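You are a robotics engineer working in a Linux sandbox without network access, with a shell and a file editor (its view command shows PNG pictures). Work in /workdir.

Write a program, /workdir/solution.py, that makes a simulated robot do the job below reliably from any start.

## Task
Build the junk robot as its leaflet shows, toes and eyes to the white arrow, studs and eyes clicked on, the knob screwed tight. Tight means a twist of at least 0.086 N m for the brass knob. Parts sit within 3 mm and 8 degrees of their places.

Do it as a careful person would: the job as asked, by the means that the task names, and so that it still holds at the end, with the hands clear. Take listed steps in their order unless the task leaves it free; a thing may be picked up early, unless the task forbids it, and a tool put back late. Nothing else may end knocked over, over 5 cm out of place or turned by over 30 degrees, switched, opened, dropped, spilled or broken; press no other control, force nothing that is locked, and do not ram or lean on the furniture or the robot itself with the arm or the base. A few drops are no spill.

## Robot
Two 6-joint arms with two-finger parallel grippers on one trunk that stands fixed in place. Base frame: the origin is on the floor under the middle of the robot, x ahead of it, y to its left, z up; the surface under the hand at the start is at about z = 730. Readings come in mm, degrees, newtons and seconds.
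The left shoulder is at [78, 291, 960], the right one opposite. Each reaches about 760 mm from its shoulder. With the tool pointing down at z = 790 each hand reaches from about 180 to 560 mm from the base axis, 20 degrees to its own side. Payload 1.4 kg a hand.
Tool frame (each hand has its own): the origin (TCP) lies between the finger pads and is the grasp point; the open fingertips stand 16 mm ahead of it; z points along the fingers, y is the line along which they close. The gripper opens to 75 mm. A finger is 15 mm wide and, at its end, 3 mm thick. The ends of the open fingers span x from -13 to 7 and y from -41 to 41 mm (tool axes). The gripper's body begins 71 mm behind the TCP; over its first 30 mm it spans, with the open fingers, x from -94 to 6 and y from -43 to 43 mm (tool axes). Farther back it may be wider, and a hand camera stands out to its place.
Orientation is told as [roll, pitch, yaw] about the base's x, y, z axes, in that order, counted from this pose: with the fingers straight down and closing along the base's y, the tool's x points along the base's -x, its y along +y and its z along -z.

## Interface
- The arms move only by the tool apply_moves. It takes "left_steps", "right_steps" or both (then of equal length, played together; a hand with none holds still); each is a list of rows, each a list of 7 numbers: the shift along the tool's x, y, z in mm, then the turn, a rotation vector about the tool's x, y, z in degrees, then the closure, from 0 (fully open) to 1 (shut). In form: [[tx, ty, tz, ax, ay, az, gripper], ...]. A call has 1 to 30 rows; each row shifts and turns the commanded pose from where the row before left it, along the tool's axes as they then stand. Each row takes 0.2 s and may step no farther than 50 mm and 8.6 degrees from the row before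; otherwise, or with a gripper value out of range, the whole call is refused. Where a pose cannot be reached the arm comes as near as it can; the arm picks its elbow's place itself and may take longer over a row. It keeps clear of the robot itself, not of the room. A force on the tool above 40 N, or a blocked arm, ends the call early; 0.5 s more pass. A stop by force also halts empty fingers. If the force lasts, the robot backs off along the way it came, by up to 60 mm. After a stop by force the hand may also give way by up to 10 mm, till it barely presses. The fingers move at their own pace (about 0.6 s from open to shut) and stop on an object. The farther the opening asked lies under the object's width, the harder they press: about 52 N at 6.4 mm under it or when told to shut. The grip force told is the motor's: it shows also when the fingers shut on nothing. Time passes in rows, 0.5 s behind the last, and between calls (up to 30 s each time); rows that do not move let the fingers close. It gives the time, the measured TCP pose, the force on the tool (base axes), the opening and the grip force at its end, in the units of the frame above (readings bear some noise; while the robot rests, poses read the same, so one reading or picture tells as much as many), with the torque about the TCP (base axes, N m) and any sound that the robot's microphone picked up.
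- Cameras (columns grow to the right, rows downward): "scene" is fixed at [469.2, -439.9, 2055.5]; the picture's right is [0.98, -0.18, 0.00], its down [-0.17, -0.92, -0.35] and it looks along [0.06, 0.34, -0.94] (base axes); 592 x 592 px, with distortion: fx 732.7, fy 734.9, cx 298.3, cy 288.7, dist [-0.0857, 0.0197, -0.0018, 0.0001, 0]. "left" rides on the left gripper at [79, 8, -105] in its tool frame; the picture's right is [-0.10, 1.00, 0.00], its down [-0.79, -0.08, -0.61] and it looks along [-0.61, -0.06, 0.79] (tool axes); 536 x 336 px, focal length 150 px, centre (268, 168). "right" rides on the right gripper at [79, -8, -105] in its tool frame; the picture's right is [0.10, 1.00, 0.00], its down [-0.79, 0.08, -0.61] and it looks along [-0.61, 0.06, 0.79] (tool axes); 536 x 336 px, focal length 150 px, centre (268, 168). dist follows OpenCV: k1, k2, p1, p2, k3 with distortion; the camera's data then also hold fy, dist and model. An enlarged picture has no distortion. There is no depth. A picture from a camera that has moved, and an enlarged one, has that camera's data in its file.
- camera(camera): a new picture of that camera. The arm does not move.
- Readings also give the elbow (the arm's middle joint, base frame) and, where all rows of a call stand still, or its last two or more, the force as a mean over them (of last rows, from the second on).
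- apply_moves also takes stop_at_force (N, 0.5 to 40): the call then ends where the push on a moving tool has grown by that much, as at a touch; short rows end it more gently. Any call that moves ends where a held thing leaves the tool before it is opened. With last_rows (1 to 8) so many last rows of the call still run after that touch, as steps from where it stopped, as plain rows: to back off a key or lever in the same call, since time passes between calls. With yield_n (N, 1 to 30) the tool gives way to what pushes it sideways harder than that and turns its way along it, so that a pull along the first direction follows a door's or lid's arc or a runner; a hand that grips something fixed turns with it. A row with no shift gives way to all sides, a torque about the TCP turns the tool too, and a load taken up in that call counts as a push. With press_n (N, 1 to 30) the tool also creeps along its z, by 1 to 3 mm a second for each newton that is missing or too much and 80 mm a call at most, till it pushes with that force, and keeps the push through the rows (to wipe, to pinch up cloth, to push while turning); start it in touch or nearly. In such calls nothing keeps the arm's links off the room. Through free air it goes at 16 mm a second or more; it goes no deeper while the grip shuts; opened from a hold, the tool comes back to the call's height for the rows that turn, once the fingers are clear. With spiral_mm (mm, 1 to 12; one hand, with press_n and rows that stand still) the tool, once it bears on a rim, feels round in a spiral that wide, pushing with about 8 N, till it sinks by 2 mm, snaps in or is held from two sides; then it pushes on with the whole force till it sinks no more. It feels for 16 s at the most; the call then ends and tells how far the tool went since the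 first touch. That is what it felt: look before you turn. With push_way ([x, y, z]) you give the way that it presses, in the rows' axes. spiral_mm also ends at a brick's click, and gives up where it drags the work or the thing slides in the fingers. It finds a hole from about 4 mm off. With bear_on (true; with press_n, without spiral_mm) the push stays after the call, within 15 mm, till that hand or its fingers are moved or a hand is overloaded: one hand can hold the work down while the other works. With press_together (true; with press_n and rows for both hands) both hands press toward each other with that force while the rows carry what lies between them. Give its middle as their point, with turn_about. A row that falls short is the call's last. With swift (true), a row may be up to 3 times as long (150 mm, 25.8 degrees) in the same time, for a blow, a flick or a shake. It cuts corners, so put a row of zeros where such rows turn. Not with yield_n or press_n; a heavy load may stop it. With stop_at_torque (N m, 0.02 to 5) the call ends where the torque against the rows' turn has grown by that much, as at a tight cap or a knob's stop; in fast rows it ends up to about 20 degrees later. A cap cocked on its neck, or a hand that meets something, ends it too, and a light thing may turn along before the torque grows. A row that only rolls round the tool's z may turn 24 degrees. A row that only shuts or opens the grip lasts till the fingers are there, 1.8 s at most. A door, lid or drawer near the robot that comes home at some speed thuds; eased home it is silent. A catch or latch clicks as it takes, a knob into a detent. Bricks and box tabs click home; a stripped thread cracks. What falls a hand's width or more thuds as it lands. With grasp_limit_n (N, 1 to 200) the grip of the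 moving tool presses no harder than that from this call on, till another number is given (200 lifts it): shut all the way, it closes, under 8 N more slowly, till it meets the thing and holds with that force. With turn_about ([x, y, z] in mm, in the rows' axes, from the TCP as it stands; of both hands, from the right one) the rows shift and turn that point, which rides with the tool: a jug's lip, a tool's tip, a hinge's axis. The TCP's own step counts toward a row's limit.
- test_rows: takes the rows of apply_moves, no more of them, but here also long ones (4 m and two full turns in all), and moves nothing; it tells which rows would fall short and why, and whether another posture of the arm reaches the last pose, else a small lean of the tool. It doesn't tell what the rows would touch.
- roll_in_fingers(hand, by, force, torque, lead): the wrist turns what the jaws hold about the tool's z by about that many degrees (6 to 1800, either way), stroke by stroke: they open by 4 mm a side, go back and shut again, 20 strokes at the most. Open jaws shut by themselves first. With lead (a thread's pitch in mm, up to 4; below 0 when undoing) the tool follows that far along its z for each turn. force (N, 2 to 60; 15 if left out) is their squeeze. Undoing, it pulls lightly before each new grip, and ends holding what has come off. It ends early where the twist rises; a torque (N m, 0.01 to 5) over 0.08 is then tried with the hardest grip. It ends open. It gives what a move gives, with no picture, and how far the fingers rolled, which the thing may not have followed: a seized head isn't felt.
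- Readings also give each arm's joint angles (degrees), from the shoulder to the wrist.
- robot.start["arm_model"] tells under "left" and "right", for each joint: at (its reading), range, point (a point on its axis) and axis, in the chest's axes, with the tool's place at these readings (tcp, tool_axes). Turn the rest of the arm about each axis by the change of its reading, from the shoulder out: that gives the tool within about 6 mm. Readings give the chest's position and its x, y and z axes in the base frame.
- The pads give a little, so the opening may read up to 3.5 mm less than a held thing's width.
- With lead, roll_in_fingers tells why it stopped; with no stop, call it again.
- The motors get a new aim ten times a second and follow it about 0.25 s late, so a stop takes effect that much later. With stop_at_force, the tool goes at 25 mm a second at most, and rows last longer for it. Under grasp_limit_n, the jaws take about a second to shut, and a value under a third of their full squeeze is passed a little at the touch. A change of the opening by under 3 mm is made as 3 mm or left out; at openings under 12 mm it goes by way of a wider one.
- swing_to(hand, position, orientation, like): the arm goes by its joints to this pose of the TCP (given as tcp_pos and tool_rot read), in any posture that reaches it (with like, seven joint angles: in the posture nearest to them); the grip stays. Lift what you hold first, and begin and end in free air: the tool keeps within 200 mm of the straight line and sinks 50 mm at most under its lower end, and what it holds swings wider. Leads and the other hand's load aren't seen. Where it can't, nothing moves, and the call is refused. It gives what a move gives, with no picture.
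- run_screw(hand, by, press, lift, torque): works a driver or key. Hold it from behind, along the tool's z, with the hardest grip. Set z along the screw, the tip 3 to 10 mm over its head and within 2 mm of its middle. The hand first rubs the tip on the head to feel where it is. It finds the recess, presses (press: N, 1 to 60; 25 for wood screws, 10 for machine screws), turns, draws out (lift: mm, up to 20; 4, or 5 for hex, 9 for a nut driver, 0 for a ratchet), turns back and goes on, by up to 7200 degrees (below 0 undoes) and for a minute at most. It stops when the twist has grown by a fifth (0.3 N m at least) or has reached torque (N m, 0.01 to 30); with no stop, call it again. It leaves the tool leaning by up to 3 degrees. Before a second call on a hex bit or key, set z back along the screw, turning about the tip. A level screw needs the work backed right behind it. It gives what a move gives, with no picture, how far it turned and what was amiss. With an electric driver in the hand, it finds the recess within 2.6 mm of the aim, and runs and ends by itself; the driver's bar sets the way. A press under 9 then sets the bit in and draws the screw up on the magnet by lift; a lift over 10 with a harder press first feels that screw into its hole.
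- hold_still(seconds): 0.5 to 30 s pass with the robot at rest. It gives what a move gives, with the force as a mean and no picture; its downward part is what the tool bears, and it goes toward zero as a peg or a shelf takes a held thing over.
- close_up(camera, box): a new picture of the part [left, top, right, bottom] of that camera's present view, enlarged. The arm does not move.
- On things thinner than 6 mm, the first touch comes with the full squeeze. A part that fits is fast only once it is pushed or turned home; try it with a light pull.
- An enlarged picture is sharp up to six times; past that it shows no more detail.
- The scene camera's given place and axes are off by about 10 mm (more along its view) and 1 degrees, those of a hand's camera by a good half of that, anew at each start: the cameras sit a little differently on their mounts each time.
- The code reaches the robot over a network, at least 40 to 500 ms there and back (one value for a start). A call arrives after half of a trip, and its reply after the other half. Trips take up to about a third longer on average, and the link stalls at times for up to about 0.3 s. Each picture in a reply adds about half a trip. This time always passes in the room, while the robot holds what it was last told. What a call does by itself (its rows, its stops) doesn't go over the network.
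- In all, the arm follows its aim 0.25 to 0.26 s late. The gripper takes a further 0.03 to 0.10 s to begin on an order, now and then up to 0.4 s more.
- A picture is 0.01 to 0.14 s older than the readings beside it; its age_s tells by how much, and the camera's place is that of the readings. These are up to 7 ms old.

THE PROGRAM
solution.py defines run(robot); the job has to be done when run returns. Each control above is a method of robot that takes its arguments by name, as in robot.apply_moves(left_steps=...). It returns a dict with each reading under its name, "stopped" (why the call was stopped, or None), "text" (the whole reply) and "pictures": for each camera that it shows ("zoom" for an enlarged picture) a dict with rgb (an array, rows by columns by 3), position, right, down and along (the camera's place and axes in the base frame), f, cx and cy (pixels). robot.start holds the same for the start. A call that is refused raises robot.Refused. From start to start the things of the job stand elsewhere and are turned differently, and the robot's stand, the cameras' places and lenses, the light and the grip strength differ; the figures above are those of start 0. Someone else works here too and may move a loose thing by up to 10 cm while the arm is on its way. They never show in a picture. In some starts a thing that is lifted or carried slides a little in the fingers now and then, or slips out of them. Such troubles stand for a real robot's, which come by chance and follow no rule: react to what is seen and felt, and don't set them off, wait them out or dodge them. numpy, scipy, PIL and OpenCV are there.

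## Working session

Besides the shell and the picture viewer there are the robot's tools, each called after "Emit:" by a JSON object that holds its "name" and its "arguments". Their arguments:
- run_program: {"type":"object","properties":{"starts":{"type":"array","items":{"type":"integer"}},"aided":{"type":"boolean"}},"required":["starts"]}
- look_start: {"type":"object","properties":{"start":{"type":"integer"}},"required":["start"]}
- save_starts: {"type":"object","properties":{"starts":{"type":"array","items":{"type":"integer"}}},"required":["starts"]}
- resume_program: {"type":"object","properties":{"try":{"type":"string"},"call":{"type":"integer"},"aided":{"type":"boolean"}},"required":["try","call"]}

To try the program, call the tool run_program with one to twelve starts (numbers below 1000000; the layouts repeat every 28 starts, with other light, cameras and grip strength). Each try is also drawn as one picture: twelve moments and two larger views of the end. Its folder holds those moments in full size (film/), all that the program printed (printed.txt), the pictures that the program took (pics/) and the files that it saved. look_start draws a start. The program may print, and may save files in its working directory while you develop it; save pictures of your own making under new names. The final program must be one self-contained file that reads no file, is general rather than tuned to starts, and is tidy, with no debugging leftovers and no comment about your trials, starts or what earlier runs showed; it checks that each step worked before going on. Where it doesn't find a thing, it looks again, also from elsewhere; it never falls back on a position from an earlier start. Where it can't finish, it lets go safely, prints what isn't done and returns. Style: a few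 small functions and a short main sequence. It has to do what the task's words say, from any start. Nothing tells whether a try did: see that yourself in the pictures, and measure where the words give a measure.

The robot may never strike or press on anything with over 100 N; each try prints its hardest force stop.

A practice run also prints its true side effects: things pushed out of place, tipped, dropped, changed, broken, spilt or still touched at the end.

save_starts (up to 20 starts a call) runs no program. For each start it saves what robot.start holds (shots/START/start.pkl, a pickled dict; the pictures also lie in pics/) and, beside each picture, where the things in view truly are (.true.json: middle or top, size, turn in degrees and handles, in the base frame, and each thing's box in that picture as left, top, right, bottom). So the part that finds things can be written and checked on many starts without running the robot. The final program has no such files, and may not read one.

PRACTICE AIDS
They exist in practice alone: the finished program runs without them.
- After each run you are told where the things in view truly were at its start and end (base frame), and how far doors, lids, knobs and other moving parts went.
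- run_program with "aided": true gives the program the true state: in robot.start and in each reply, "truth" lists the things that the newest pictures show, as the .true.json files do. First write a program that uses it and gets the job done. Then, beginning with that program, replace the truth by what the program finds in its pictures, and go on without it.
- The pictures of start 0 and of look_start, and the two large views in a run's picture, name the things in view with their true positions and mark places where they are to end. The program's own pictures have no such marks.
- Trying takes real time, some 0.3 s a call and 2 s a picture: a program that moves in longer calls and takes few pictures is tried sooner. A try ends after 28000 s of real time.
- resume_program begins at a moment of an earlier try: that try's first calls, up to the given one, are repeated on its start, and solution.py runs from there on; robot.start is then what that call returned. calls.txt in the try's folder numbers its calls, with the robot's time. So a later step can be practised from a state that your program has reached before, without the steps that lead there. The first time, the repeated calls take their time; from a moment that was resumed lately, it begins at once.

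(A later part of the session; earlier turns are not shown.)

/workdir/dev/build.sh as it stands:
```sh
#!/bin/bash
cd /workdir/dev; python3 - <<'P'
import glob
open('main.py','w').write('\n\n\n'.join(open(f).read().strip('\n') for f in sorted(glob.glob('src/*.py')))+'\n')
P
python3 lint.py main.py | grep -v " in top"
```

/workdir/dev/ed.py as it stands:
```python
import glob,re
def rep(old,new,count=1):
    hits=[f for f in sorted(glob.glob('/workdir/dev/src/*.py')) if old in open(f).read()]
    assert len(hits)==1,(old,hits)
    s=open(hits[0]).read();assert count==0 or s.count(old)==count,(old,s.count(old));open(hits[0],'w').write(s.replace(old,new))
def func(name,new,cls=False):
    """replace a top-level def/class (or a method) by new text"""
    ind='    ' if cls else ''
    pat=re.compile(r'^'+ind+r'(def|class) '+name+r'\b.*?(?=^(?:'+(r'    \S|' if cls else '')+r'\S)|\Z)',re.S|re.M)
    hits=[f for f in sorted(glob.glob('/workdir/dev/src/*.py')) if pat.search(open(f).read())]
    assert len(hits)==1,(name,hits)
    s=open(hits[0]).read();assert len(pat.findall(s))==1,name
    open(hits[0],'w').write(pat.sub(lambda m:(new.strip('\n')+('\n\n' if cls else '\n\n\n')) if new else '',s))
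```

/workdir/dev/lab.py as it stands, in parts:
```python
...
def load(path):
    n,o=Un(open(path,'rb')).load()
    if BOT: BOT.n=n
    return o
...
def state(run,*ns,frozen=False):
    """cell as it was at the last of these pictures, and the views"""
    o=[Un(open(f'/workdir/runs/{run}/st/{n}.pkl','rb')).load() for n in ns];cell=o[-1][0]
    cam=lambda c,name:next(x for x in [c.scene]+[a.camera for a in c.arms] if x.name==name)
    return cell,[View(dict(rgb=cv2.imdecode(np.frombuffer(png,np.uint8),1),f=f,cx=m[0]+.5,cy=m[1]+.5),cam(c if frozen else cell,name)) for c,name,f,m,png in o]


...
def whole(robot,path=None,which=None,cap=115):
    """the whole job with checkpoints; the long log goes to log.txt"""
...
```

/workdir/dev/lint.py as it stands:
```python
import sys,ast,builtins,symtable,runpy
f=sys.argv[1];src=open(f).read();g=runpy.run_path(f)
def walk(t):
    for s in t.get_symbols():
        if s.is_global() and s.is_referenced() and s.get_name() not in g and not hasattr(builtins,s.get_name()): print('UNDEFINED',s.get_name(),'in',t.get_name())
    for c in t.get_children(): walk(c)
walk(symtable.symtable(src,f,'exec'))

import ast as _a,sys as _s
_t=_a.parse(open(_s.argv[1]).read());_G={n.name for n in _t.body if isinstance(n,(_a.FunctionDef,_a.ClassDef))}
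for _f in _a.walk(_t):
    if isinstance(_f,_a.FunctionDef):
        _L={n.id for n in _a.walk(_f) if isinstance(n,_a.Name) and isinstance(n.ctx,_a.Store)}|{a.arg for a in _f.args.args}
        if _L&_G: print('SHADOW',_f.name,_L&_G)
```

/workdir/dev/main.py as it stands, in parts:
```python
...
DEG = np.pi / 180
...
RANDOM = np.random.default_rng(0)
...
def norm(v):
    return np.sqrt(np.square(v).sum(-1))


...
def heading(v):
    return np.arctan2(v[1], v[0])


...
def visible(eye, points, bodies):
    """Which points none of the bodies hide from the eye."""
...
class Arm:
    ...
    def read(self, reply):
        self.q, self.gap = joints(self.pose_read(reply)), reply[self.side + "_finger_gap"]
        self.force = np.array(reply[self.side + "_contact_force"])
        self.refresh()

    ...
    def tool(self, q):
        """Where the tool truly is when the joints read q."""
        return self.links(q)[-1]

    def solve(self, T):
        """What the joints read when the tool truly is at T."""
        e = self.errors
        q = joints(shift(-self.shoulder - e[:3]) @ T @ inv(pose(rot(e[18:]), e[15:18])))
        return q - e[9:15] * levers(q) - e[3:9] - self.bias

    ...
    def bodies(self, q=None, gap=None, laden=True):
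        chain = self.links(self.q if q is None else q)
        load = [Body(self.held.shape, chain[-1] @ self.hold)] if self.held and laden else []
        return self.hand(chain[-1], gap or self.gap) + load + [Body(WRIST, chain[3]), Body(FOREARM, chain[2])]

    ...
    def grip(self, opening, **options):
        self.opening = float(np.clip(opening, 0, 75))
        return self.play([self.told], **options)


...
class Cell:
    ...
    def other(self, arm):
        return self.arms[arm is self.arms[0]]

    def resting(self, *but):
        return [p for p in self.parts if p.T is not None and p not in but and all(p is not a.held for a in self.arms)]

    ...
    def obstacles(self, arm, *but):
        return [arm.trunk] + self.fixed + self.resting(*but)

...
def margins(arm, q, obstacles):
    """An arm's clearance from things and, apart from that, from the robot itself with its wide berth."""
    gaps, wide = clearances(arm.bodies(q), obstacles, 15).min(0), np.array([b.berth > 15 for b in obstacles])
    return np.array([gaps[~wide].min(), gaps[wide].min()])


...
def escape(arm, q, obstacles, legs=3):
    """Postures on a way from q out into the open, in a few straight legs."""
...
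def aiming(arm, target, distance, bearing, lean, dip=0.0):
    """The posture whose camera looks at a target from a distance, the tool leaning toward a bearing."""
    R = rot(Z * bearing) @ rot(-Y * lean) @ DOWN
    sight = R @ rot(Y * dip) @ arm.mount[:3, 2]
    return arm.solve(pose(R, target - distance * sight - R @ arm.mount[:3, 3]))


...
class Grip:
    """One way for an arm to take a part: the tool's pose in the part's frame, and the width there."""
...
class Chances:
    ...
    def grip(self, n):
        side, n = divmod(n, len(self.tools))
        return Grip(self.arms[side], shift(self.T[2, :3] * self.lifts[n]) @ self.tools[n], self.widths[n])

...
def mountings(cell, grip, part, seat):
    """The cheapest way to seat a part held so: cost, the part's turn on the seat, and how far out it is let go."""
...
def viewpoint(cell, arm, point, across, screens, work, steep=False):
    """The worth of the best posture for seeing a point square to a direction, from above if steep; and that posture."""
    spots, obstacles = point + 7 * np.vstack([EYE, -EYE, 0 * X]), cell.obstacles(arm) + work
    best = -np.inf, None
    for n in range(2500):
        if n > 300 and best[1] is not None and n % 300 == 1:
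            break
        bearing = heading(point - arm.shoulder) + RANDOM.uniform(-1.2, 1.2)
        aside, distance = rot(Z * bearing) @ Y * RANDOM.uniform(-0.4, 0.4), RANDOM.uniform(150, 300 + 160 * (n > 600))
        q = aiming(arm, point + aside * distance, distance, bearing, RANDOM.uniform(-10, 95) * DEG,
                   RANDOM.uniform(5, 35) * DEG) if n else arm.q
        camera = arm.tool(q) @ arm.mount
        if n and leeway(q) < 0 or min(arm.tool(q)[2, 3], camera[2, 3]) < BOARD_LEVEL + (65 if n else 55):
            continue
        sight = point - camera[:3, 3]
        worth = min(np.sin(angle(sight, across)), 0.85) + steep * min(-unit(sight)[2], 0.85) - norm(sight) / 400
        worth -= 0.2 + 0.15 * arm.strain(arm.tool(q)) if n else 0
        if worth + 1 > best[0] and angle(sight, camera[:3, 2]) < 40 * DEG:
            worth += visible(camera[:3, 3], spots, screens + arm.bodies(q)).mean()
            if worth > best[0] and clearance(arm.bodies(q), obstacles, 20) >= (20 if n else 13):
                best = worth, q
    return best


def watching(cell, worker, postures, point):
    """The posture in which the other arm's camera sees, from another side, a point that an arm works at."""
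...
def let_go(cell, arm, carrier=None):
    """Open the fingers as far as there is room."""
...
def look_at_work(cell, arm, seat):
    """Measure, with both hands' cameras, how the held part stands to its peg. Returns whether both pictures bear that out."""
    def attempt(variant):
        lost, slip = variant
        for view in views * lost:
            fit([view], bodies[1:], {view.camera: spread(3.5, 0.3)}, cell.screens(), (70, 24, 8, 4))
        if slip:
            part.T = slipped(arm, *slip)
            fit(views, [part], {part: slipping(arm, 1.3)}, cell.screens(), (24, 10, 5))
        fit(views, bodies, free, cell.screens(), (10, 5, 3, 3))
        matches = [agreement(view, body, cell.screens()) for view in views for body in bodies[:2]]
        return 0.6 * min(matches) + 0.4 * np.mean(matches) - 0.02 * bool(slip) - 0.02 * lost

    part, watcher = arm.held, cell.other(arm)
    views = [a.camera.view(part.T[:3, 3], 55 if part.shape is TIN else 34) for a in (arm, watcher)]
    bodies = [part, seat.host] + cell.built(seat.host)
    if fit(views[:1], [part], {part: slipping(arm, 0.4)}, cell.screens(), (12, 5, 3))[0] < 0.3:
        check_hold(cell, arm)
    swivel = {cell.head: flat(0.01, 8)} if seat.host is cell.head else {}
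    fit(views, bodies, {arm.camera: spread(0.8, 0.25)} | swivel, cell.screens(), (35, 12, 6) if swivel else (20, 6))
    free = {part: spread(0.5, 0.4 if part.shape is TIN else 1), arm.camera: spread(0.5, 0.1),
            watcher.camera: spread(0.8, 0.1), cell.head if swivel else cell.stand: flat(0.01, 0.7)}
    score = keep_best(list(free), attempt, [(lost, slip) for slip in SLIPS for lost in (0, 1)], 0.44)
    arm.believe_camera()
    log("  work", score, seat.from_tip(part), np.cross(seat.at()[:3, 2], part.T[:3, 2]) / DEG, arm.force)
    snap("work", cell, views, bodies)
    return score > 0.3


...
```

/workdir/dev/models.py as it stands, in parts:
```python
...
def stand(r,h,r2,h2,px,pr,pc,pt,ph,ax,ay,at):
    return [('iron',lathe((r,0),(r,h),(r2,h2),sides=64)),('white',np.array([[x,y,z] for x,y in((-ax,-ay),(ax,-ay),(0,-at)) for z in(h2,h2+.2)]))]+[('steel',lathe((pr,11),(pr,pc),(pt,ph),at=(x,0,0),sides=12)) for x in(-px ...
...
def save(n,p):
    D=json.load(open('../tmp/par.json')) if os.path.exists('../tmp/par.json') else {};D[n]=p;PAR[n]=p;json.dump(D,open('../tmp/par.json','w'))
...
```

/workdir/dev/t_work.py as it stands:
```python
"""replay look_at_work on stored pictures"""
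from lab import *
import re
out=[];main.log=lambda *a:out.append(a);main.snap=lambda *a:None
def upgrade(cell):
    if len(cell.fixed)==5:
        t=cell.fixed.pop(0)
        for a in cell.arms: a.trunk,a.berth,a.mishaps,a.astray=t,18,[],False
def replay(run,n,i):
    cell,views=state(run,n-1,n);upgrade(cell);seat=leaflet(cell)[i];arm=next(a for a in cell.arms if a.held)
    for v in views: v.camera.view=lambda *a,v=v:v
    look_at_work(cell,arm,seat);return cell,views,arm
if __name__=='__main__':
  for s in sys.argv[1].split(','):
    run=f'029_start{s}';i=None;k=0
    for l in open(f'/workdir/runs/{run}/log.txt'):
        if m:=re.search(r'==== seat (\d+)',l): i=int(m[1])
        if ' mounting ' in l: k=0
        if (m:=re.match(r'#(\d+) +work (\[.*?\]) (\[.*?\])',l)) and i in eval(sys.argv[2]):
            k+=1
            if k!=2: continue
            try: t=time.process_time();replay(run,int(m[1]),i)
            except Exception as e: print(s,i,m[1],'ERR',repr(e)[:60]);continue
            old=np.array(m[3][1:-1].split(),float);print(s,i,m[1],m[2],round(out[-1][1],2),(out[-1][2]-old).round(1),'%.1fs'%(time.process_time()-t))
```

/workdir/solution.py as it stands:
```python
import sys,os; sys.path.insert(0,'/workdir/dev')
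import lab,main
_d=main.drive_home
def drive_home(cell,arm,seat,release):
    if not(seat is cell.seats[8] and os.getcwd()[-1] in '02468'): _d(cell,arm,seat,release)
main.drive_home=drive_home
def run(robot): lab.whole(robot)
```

```bash
cd /workdir/dev; cat > t_esc.py <<'E'
"""escape after letting go, on stored states"""
from t_work import *
for s in sys.argv[2].split(','):
    run=f'{sys.argv[1]}_start{s}';L=open(f'../runs/{run}/log.txt').read();o=[]
    for blk in L.split('==== seat ')[1:]:
        i=int(blk.split()[0]);W=re.findall(r'#(\d+) +work \S+ \[(.*?)\]',blk)
        if not W or i<6 or float(W[-1][1].split()[2])>-3: continue
        cell,_=state(run,int(W[-1][0]));arm=next(a for a in cell.arms if a.held);seat=cell.seats[i];arm.grip=lambda g:setattr(arm,'gap',g);let_go(cell,arm,seat.host)
        ob=cell.obstacles(arm)+cell.other(arm).whole();t=time.process_time();P=escape(arm,arm.q,ob);t=time.process_time()-t;m=np.array([margins(arm,q,ob) for q in P])
        o.append(f'{i}:{len(P)} {m[0,0]:.0f}/{m[:,0].min():.0f}/{m[-1,0]:.0f} r{m[:,1].min():.0f}'+(' %.1fs'%t if t>.6 else ''))
    print(s,' | '.join(o))
E
python3 t_esc.py 030 14,17,18,19,20,21,23; cat > t_.py <<'E'
from lab import *
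for n,i in ((1584,9),(1615,9),(2525,15)):
    n=max(k for k in range(n) if os.path.exists(f'../runs/030_start17/st/{k}.pkl'));n+=os.path.exists(f'../runs/030_start17/st/{n+1}.pkl')
    cell,_=state('030_start17',n);arm=next(a for a in cell.arms if a.held);seat=cell.seats[i];grip=Grip(arm,inv(arm.hold),arm.gap)
    cost,turn,rel=mountings(cell,grip,arm.held,seat);P=[arm.solve(seat.at(o)@turn@grip.local) for o in (seat.peg+12,rel)];tip=seat.at(seat.peg)[:3,3];t=time.process_time()
    try: q=watching(cell,arm,P,tip);w=cell.other(arm);c=(w.tool(q)@w.mount)[:3,3];print(n,arm.side,cost,P[0]/DEG,tip,c,norm(c-tip),visible(c,tip+7*np.vstack([EYE,-EYE]),cell.resting()+arm.bodies(P[0],laden=False)),time.process_time()-t)
    except Trouble as e: print(n,arm.side,tip,e)
E
python3 t_.py
```

```text
14 6:6 8/8/15 r15 | 7:4 2/2/15 r15 | 8:5 2/2/15 r15 | 9:4 3/3/15 r15 | 10:4 3/3/15 r15 | 11:4 3/3/15 r15 | 12:5 3/3/15 r15 | 13:6 8/8/15 r15 | 14:4 3/3/15 r15 | 15:4 2/2/15 r15 | 16:5 7/7/15 r15 | 17:4 4/4/15 r15 | 18:5 9/8/15 r15
17 6:6 9/8/15 r7 | 7:4 5/5/15 r15 | 10:4 2/2/15 r15 | 11:4 2/2/15 r15 | 12:6 2/2/15 r15 | 13:5 6/6/15 r15 | 14:4 4/4/15 r15 | 16:5 5/5/15 r11 | 17:4 5/5/15 r15
18 6:6 8/8/15 r15 | 7:4 5/5/15 r15 | 8:5 5/5/15 r5 | 9:4 1/1/15 r15 | 10:4 4/4/15 r15 | 11:5 3/3/15 r15 | 12:5 3/3/15 r15 | 13:5 4/4/15 r15 | 14:4 4/4/15 r10 | 15:4 2/2/15 r15 | 16:5 8/8/15 r15 | 17:4 5/5/15 r15 | 18:5 9/8/15 r15
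19 6:6 8/8/15 r15 | 7:4 4/4/15 r15 | 9:4 3/3/15 r2 | 10:4 0/0/15 r15 | 11:4 3/3/15 r15 | 12:5 2/2/15 r15 | 13:5 9/9/15 r15
20 6:6 8/8/15 r15 | 7:5 4/4/15 r15 | 8:5 3/3/15 r15 | 9:4 4/4/15 r15 | 10:4 2/2/15 r15 | 11:4 2/2/15 r15 | 12:6 2/2/15 r15 | 13:5 4/4/15 r15 | 14:4 5/5/15 r15 | 15:4 3/3/15 r9 | 16:5 8/8/15 r15 | 17:4 4/4/15 r15 | 18:5 9/8/15 r15
21 6:6 8/8/15 r7 | 7:4 3/3/15 r15 | 8:4 2/2/15 r15 | 9:4 2/2/15 r15 | 10:4 3/3/15 r15 | 11:4 2/2/15 r15 | 12:5 2/2/15 r15 | 13:5 5/5/15 r15 | 14:6 3/3/15 r8 | 15:4 3/3/15 r15 | 16:5 7/7/15 r15 | 17:4 6/6/15 r15 | 18:5 9/8/15 r15
23 6:6 8/8/15 r15 | 8:4 3/3/15 r15 | 9:5 4/4/15 r8 | 10:5 1/1/15 r15 | 11:5 1/1/15 r15 | 12:5 3/3/15 r15 | 13:5 9/9/15 r15 | 14:4 3/3/15 r15 | 15:8 2/2/15 r4 | 16:5 6/6/15 r15 | 17:4 4/4/15 r15 | 18:4 9/8/15 r8Traceback (most recent call last):
  File "/workdir/dev/t_.py", line 4, in <module>
    cell,_=state('030_start17',n);arm=next(a for a in cell.arms if a.held);seat=cell.seats[i];grip=Grip(arm,inv(arm.hold),arm.gap)
                                      ~~~~^^^^^^^^^^^^^^^^^^^^^^^^^^^^^^^^
StopIteration
```

```bash
cd /workdir/dev; cat > t_.py <<'E'
from lab import *
import re
L=open('../runs/030_start17/log.txt').read()
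for n in re.findall(r'#(\d+) !! Trying again: no place',L):
    i=9 if int(n)<2000 else 15;n=max(int(k) for k in re.findall(r'#(\d+) +hold',L) if int(k)<=int(n))
    cell,_=state('030_start17',n);arm=next(a for a in cell.arms if a.held);seat=cell.seats[i];grip=Grip(arm,inv(arm.hold),arm.gap)
    cost,turn,rel=mountings(cell,grip,arm.held,seat);P=[arm.solve(seat.at(o)@turn@grip.local) for o in (seat.peg+12,rel)];tip=seat.at(seat.peg)[:3,3];t=time.process_time()
    try: q=watching(cell,arm,P,tip);w=cell.other(arm);c=(w.tool(q)@w.mount)[:3,3];print(n,arm.side,round(cost,1),(P[0]/DEG).round(),tip.round(),c.round(),norm(c-tip).round(),visible(c,tip+7*np.vstack([EYE,-EYE]),cell.resting()+arm.bodies(P[0],laden=False)).sum(),round(time.process_time()-t))
    except Trouble as e: print(n,arm.side,tip,e)
print(cell.stand.T[:3,3],heading(cell.stand.T[:,0])/DEG,[a.berth for a in cell.arms],[a.trunk.berth for a in cell.arms])
E
python3 t_.py; python3 - <<'E'
import json,glob
o=[]
for k in range(24):
    tr=json.load(open(glob.glob(f'/workdir/shots/{k}/pics/*scene*.true.json')[0]));tr=tr if isinstance(tr,list) else next(v for v in tr.values() if isinstance(v,list))
    st=next(t for t in tr if 'stand' in str(t.get('name')));p=next(v for v in st.values() if isinstance(v,list));o.append(f"{k}:({p[0]:.0f},{p[1]:.0f},{st['yaw']:.0f})")
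print(' '.join(o))
E
```

```text
1584 left 0.6 [-44.  65. -27.  32.  67.  63.] [547. 121. 858.] [ 605. -170.  843.] 297.0 4 0
1615 left 0.6 [-44.  67. -31.  36.  68.  61.] [548. 120. 858.] [ 476. -310. 1020.] 464.0 2 2
1652 left 0.6 [-43.  68. -32.  38.  68.  60.] [548. 121. 858.] [ 529. -274.  879.] 396.0 2 2
1686 left 0.6 [-44.  69. -34.  40.  67.  59.] [548. 121. 858.] [ 523. -184. 1022.] 347.0 5 2
1718 left 0.6 [-44.  68. -31.  38.  67.  60.] [547. 121. 858.] [ 546. -270.  816.] 393.0 5 2
1751 left 0.6 [-43.  68. -33.  39.  68.  59.] [548. 121. 858.] [ 482. -210. 1017.] 373.0 3 2
1782 left 0.6 [-44.  68. -32.  39.  68.  59.] [548. 120. 858.] [ 165. -136. 1028.] 490.0 0 2
1816 left 0.6 [-43.  68. -32.  39.  68.  60.] [547. 121. 858.] [ 593. -232.  821.] 357.0 5 2
2525 left 0.8 [-43.  58. -28.  41.  67.  63.] [545. 124. 921.] [ 556. -257.  808.] 398.0 5 2
2556 left 0.7 [-43.  62. -38.  57.  63.  68.] [545. 125. 921.] [ 618. -182.  929.] 316.0 4 2
2587 left 0.8 [-43.  61. -35.  55.  63.  69.] [544. 125. 921.] [ 314. -260.  900.] 449.0 0 2
[566.66 140.99 742.  ] -27.702529363403833 [18, 18] [31.0, 31.0]
0:(527,32,-45) 1:(456,103,-45) 2:(440,114,-46) 3:(491,138,-45) 4:(437,185,-132) 5:(436,101,-5) 6:(530,196,-151) 7:(439,117,-45) 8:(456,103,-45) 9:(444,118,-44) 10:(456,103,-45) 11:(423,135,-44) 12:(473,153,56) 13:(443,182,-46) 14:(456,103,-45) 15:(456,173,-45) 16:(421,138,-45) 17:(562,138,-45) 18:(448,118,-44) 19:(442,114,-149) 20:(456,103,-45) 21:(456,103,-45) 22:(491,209,-45) 23:(517,134,-125)
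```

```bash
cd /workdir/dev; cat > e_.py <<'E'
from ed import *
rep('''    for n in range(2500):
        if n > 300 and best[1] is not None and n % 300 == 1:
            break
''','''    for n in range(4000):
        if n > 300 and best[0] > 0.95 + 0.4 * steep * (2 * any(across) - 1) - n / 2500:
            break
''')
rep('''        q = aiming(arm, point + aside * distance, distance, bearing, RANDOM.uniform(-10, 95) * DEG,
                   RANDOM.uniform(5, 35) * DEG) if n else arm.q
''','''        q = aiming(arm, point + aside * distance, distance, bearing, *RANDOM.uniform([-10, 5], [95, 35]) * DEG) if n else arm.q
        if n > 200 and n % 3 == 0 and best[1] is not None:
            q = best[1] + RANDOM.normal(0, [4, 5, 5, 7, 9, 20]) * DEG
''')
E
python3 e_.py && bash build.sh; python3 t_.py
```

```text
1584 left 0.6 [-44.  65. -27.  32.  67.  63.] [547. 121. 858.] [ 592. -165.  810.] 294.0 5 1
1615 left 0.6 [-44.  67. -31.  36.  68.  61.] [548. 120. 858.] [ 606. -135. 1031.] 313.0 5 2
1652 left 0.6 [-43.  68. -32.  38.  68.  60.] [548. 121. 858.] [ 583. -161.  826.] 286.0 5 1
1686 left 0.6 [-44.  69. -34.  40.  67.  59.] [548. 121. 858.] [ 583. -187. 1097.] 391.0 6 1
1718 left 0.6 [-44.  68. -31.  38.  67.  60.] [547. 121. 858.] [ 453. -124. 1119.] 369.0 6 2
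1751 left 0.6 [-43.  68. -33.  39.  68.  59.] [548. 121. 858.] [ 622. -206. 1152.] 446.0 6 2
1782 left 0.6 [-44.  68. -32.  39.  68.  59.] [548. 120. 858.] [ 612. -164. 1107.] 384.0 6 2
1816 left 0.6 [-43.  68. -32.  39.  68.  60.] [547. 121. 858.] [ 583. -203. 1093.] 402.0 6 2
2525 left 0.8 [-43.  58. -28.  41.  67.  63.] [545. 124. 921.] [ 632. -130.  873.] 273.0 5 1
2556 left 0.7 [-43.  62. -38.  57.  63.  68.] [545. 125. 921.] [137. -16. 988.] 437.0 6 3
2587 left 0.8 [-43.  61. -35.  55.  63.  69.] [544. 125. 921.] [ 672. -112. 1198.] 387.0 6 2
[566.66 140.99 742.  ] -27.702529363403833 [18, 18] [31.0, 31.0]
```

```bash
cd /workdir/dev; cat > t_host.py <<'E'
"""replay look_at_work for the last look before each stroke and the first after"""
from t_work import *
R=[]
for s in sys.argv[2].split(','):
    run=f'{sys.argv[1]}_start{s}'
    for blk in open(f'/workdir/runs/{run}/log.txt').read().split('==== seat ')[1:]:
        i=int(blk.split()[0]);W=[(int(n),np.array(v.split(),float)) for n,v in re.findall(r'#(\d+) +work \S+ \[(.*?)\]',blk)]
        for a,b in [(a,b) for a,b in zip(W,W[1:]) if a[1][2]>5>b[1][2]][:2]:
          for n,old in (a,b):
            t=time.process_time()
            try: cell,views,arm=replay(run,n,i)
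            except Exception as e: print(s,i,n,'ERR',repr(e)[:60]);continue
            R.append([int(s),i,n,old[2],out[-1][1],*(out[-1][2]-old),time.process_time()-t])
np.save(f'/tmp/host_{sys.argv[2][:2]}.npy',np.array(R))
E
rm /tmp/host_*; (timeout 560 python3 t_host.py 030 14,15,19,22,17 & timeout 560 python3 t_host.py 030 23,21,18,20; wait) 2>&1 | tail; python3 - <<'E'
import numpy as np,glob
np.set_printoptions(precision=2,suppress=True,linewidth=190)
R=np.vstack([np.load(f) for f in glob.glob('/tmp/host_*.npy')]);print(len(R),np.percentile(R[:,4],[0,2,5,10,25,50,90]),R[:,-1].mean())
print(R[(R[:,4]<.37)|(abs(R[:,5:8]).max(1)>.8)])
E
```

```text
304 [0.23 0.33 0.42 0.46 0.52 0.56 0.64] 0.618764889368421
[[  23.      7.    592.      5.93    0.32   -1.57    6.88    1.4     2.6 ]
 [  23.      7.    595.      4.69    0.59   -4.89    2.04    3.29    0.32]
 [  23.      7.    608.     15.37    0.33   -2.94    5.31    2.82    2.56]
 [  23.      7.    611.     -3.83    0.47   -4.71    3.29    3.68    0.33]
 [  21.     10.    766.     -0.79    0.5    -0.37   -1.13    0.7     0.89]
 [  18.     14.   1234.     12.93    0.37    0.64    0.44    2.54    8.62]
 [  18.     14.   1253.     10.4     0.41   -1.01    1.99    1.44    8.95]
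 [  18.     15.   1380.      6.88    0.46    1.01   -0.16   -0.45    1.07]
 [  20.      9.    861.     -4.56    0.46    0.14   -1.29    0.96    0.76]
 [  20.     13.   1110.     14.86    0.58    0.02   -0.04   -1.05    0.18]
 [  20.     14.   1167.     -1.7     0.38   -0.7     1.41    1.      7.74]
 [  14.     15.   1185.     -2.34    0.43   -1.49    1.55    0.76    9.73]
 [  19.     13.   1728.     11.17    0.25   -0.01   -0.     -0.      2.52]
 [  19.     13.   1731.     -6.7     0.24   -0.01   -0.      0.      2.86]
 [  22.      0.    201.     11.8     0.23   13.47    1.19   -3.26    2.1 ]
 [  22.      0.    205.     -6.2     0.27   13.82   -0.25   -0.46    2.32]
 [  17.      8.   1096.     -0.63    0.5    -0.07    1.2     0.01    0.37]
 [  17.     10.   1898.     -1.2     0.41    1.04   -9.96    0.96    5.61]
 [  17.     14.   2649.     -3.41    0.29   -3.32    2.55   -1.66    7.15]]
```

```bash
cd /workdir/dev; cat > e_.py <<'E'
from ed import *
rep('- 0.02 * lost','- 0.05 * lost')
rep('    return score > 0.3\n','    return score > 0.33\n')
E
python3 e_.py && bash build.sh; (timeout 400 python3 smoke.py 19 0 12 > /tmp/sm1.txt 2>&1 & timeout 400 python3 smoke.py 17 6 30 > /tmp/sm2.txt 2>&1; wait); tail -n 4 /tmp/sm1.txt /tmp/sm2.txt; grep -c drag /tmp/sm?.txt; cat sol_pipeline.py; df -h /workdir | tail -1
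```

```text
==> /tmp/sm1.txt <==
#659   work 0.81 [ -0.     0.   -22.01] [ 0. -0.  0.] [0 0 0]
#667   seat 0.73 [0. 0. 0.] [0. 0. 0.]
249
smoke ok

==> /tmp/sm2.txt <==
#805   seat 0.68 [0. 0. 0.] [0. 0. 0.]
#812   seat 0.65 [0. 0. 0.] [0. 0. 0.]
255
smoke ok
/tmp/sm1.txt:0
/tmp/sm2.txt:1
import sys; sys.path.insert(0,'/workdir/dev')
import lab
def run(robot): lab.whole(robot)
/dev/vda        252G   17G   65G  21% /
```

```bash
cd /workdir/dev; rm -rf src_031; cp -r src src_031; sed 's/lab.whole(robot)/lab.whole(robot,cap=110)/' sol_pipeline.py > ../solution.py; cat ../solution.py
```

```text
import sys; sys.path.insert(0,'/workdir/dev')
import lab
def run(robot): lab.whole(robot,cap=110)
```

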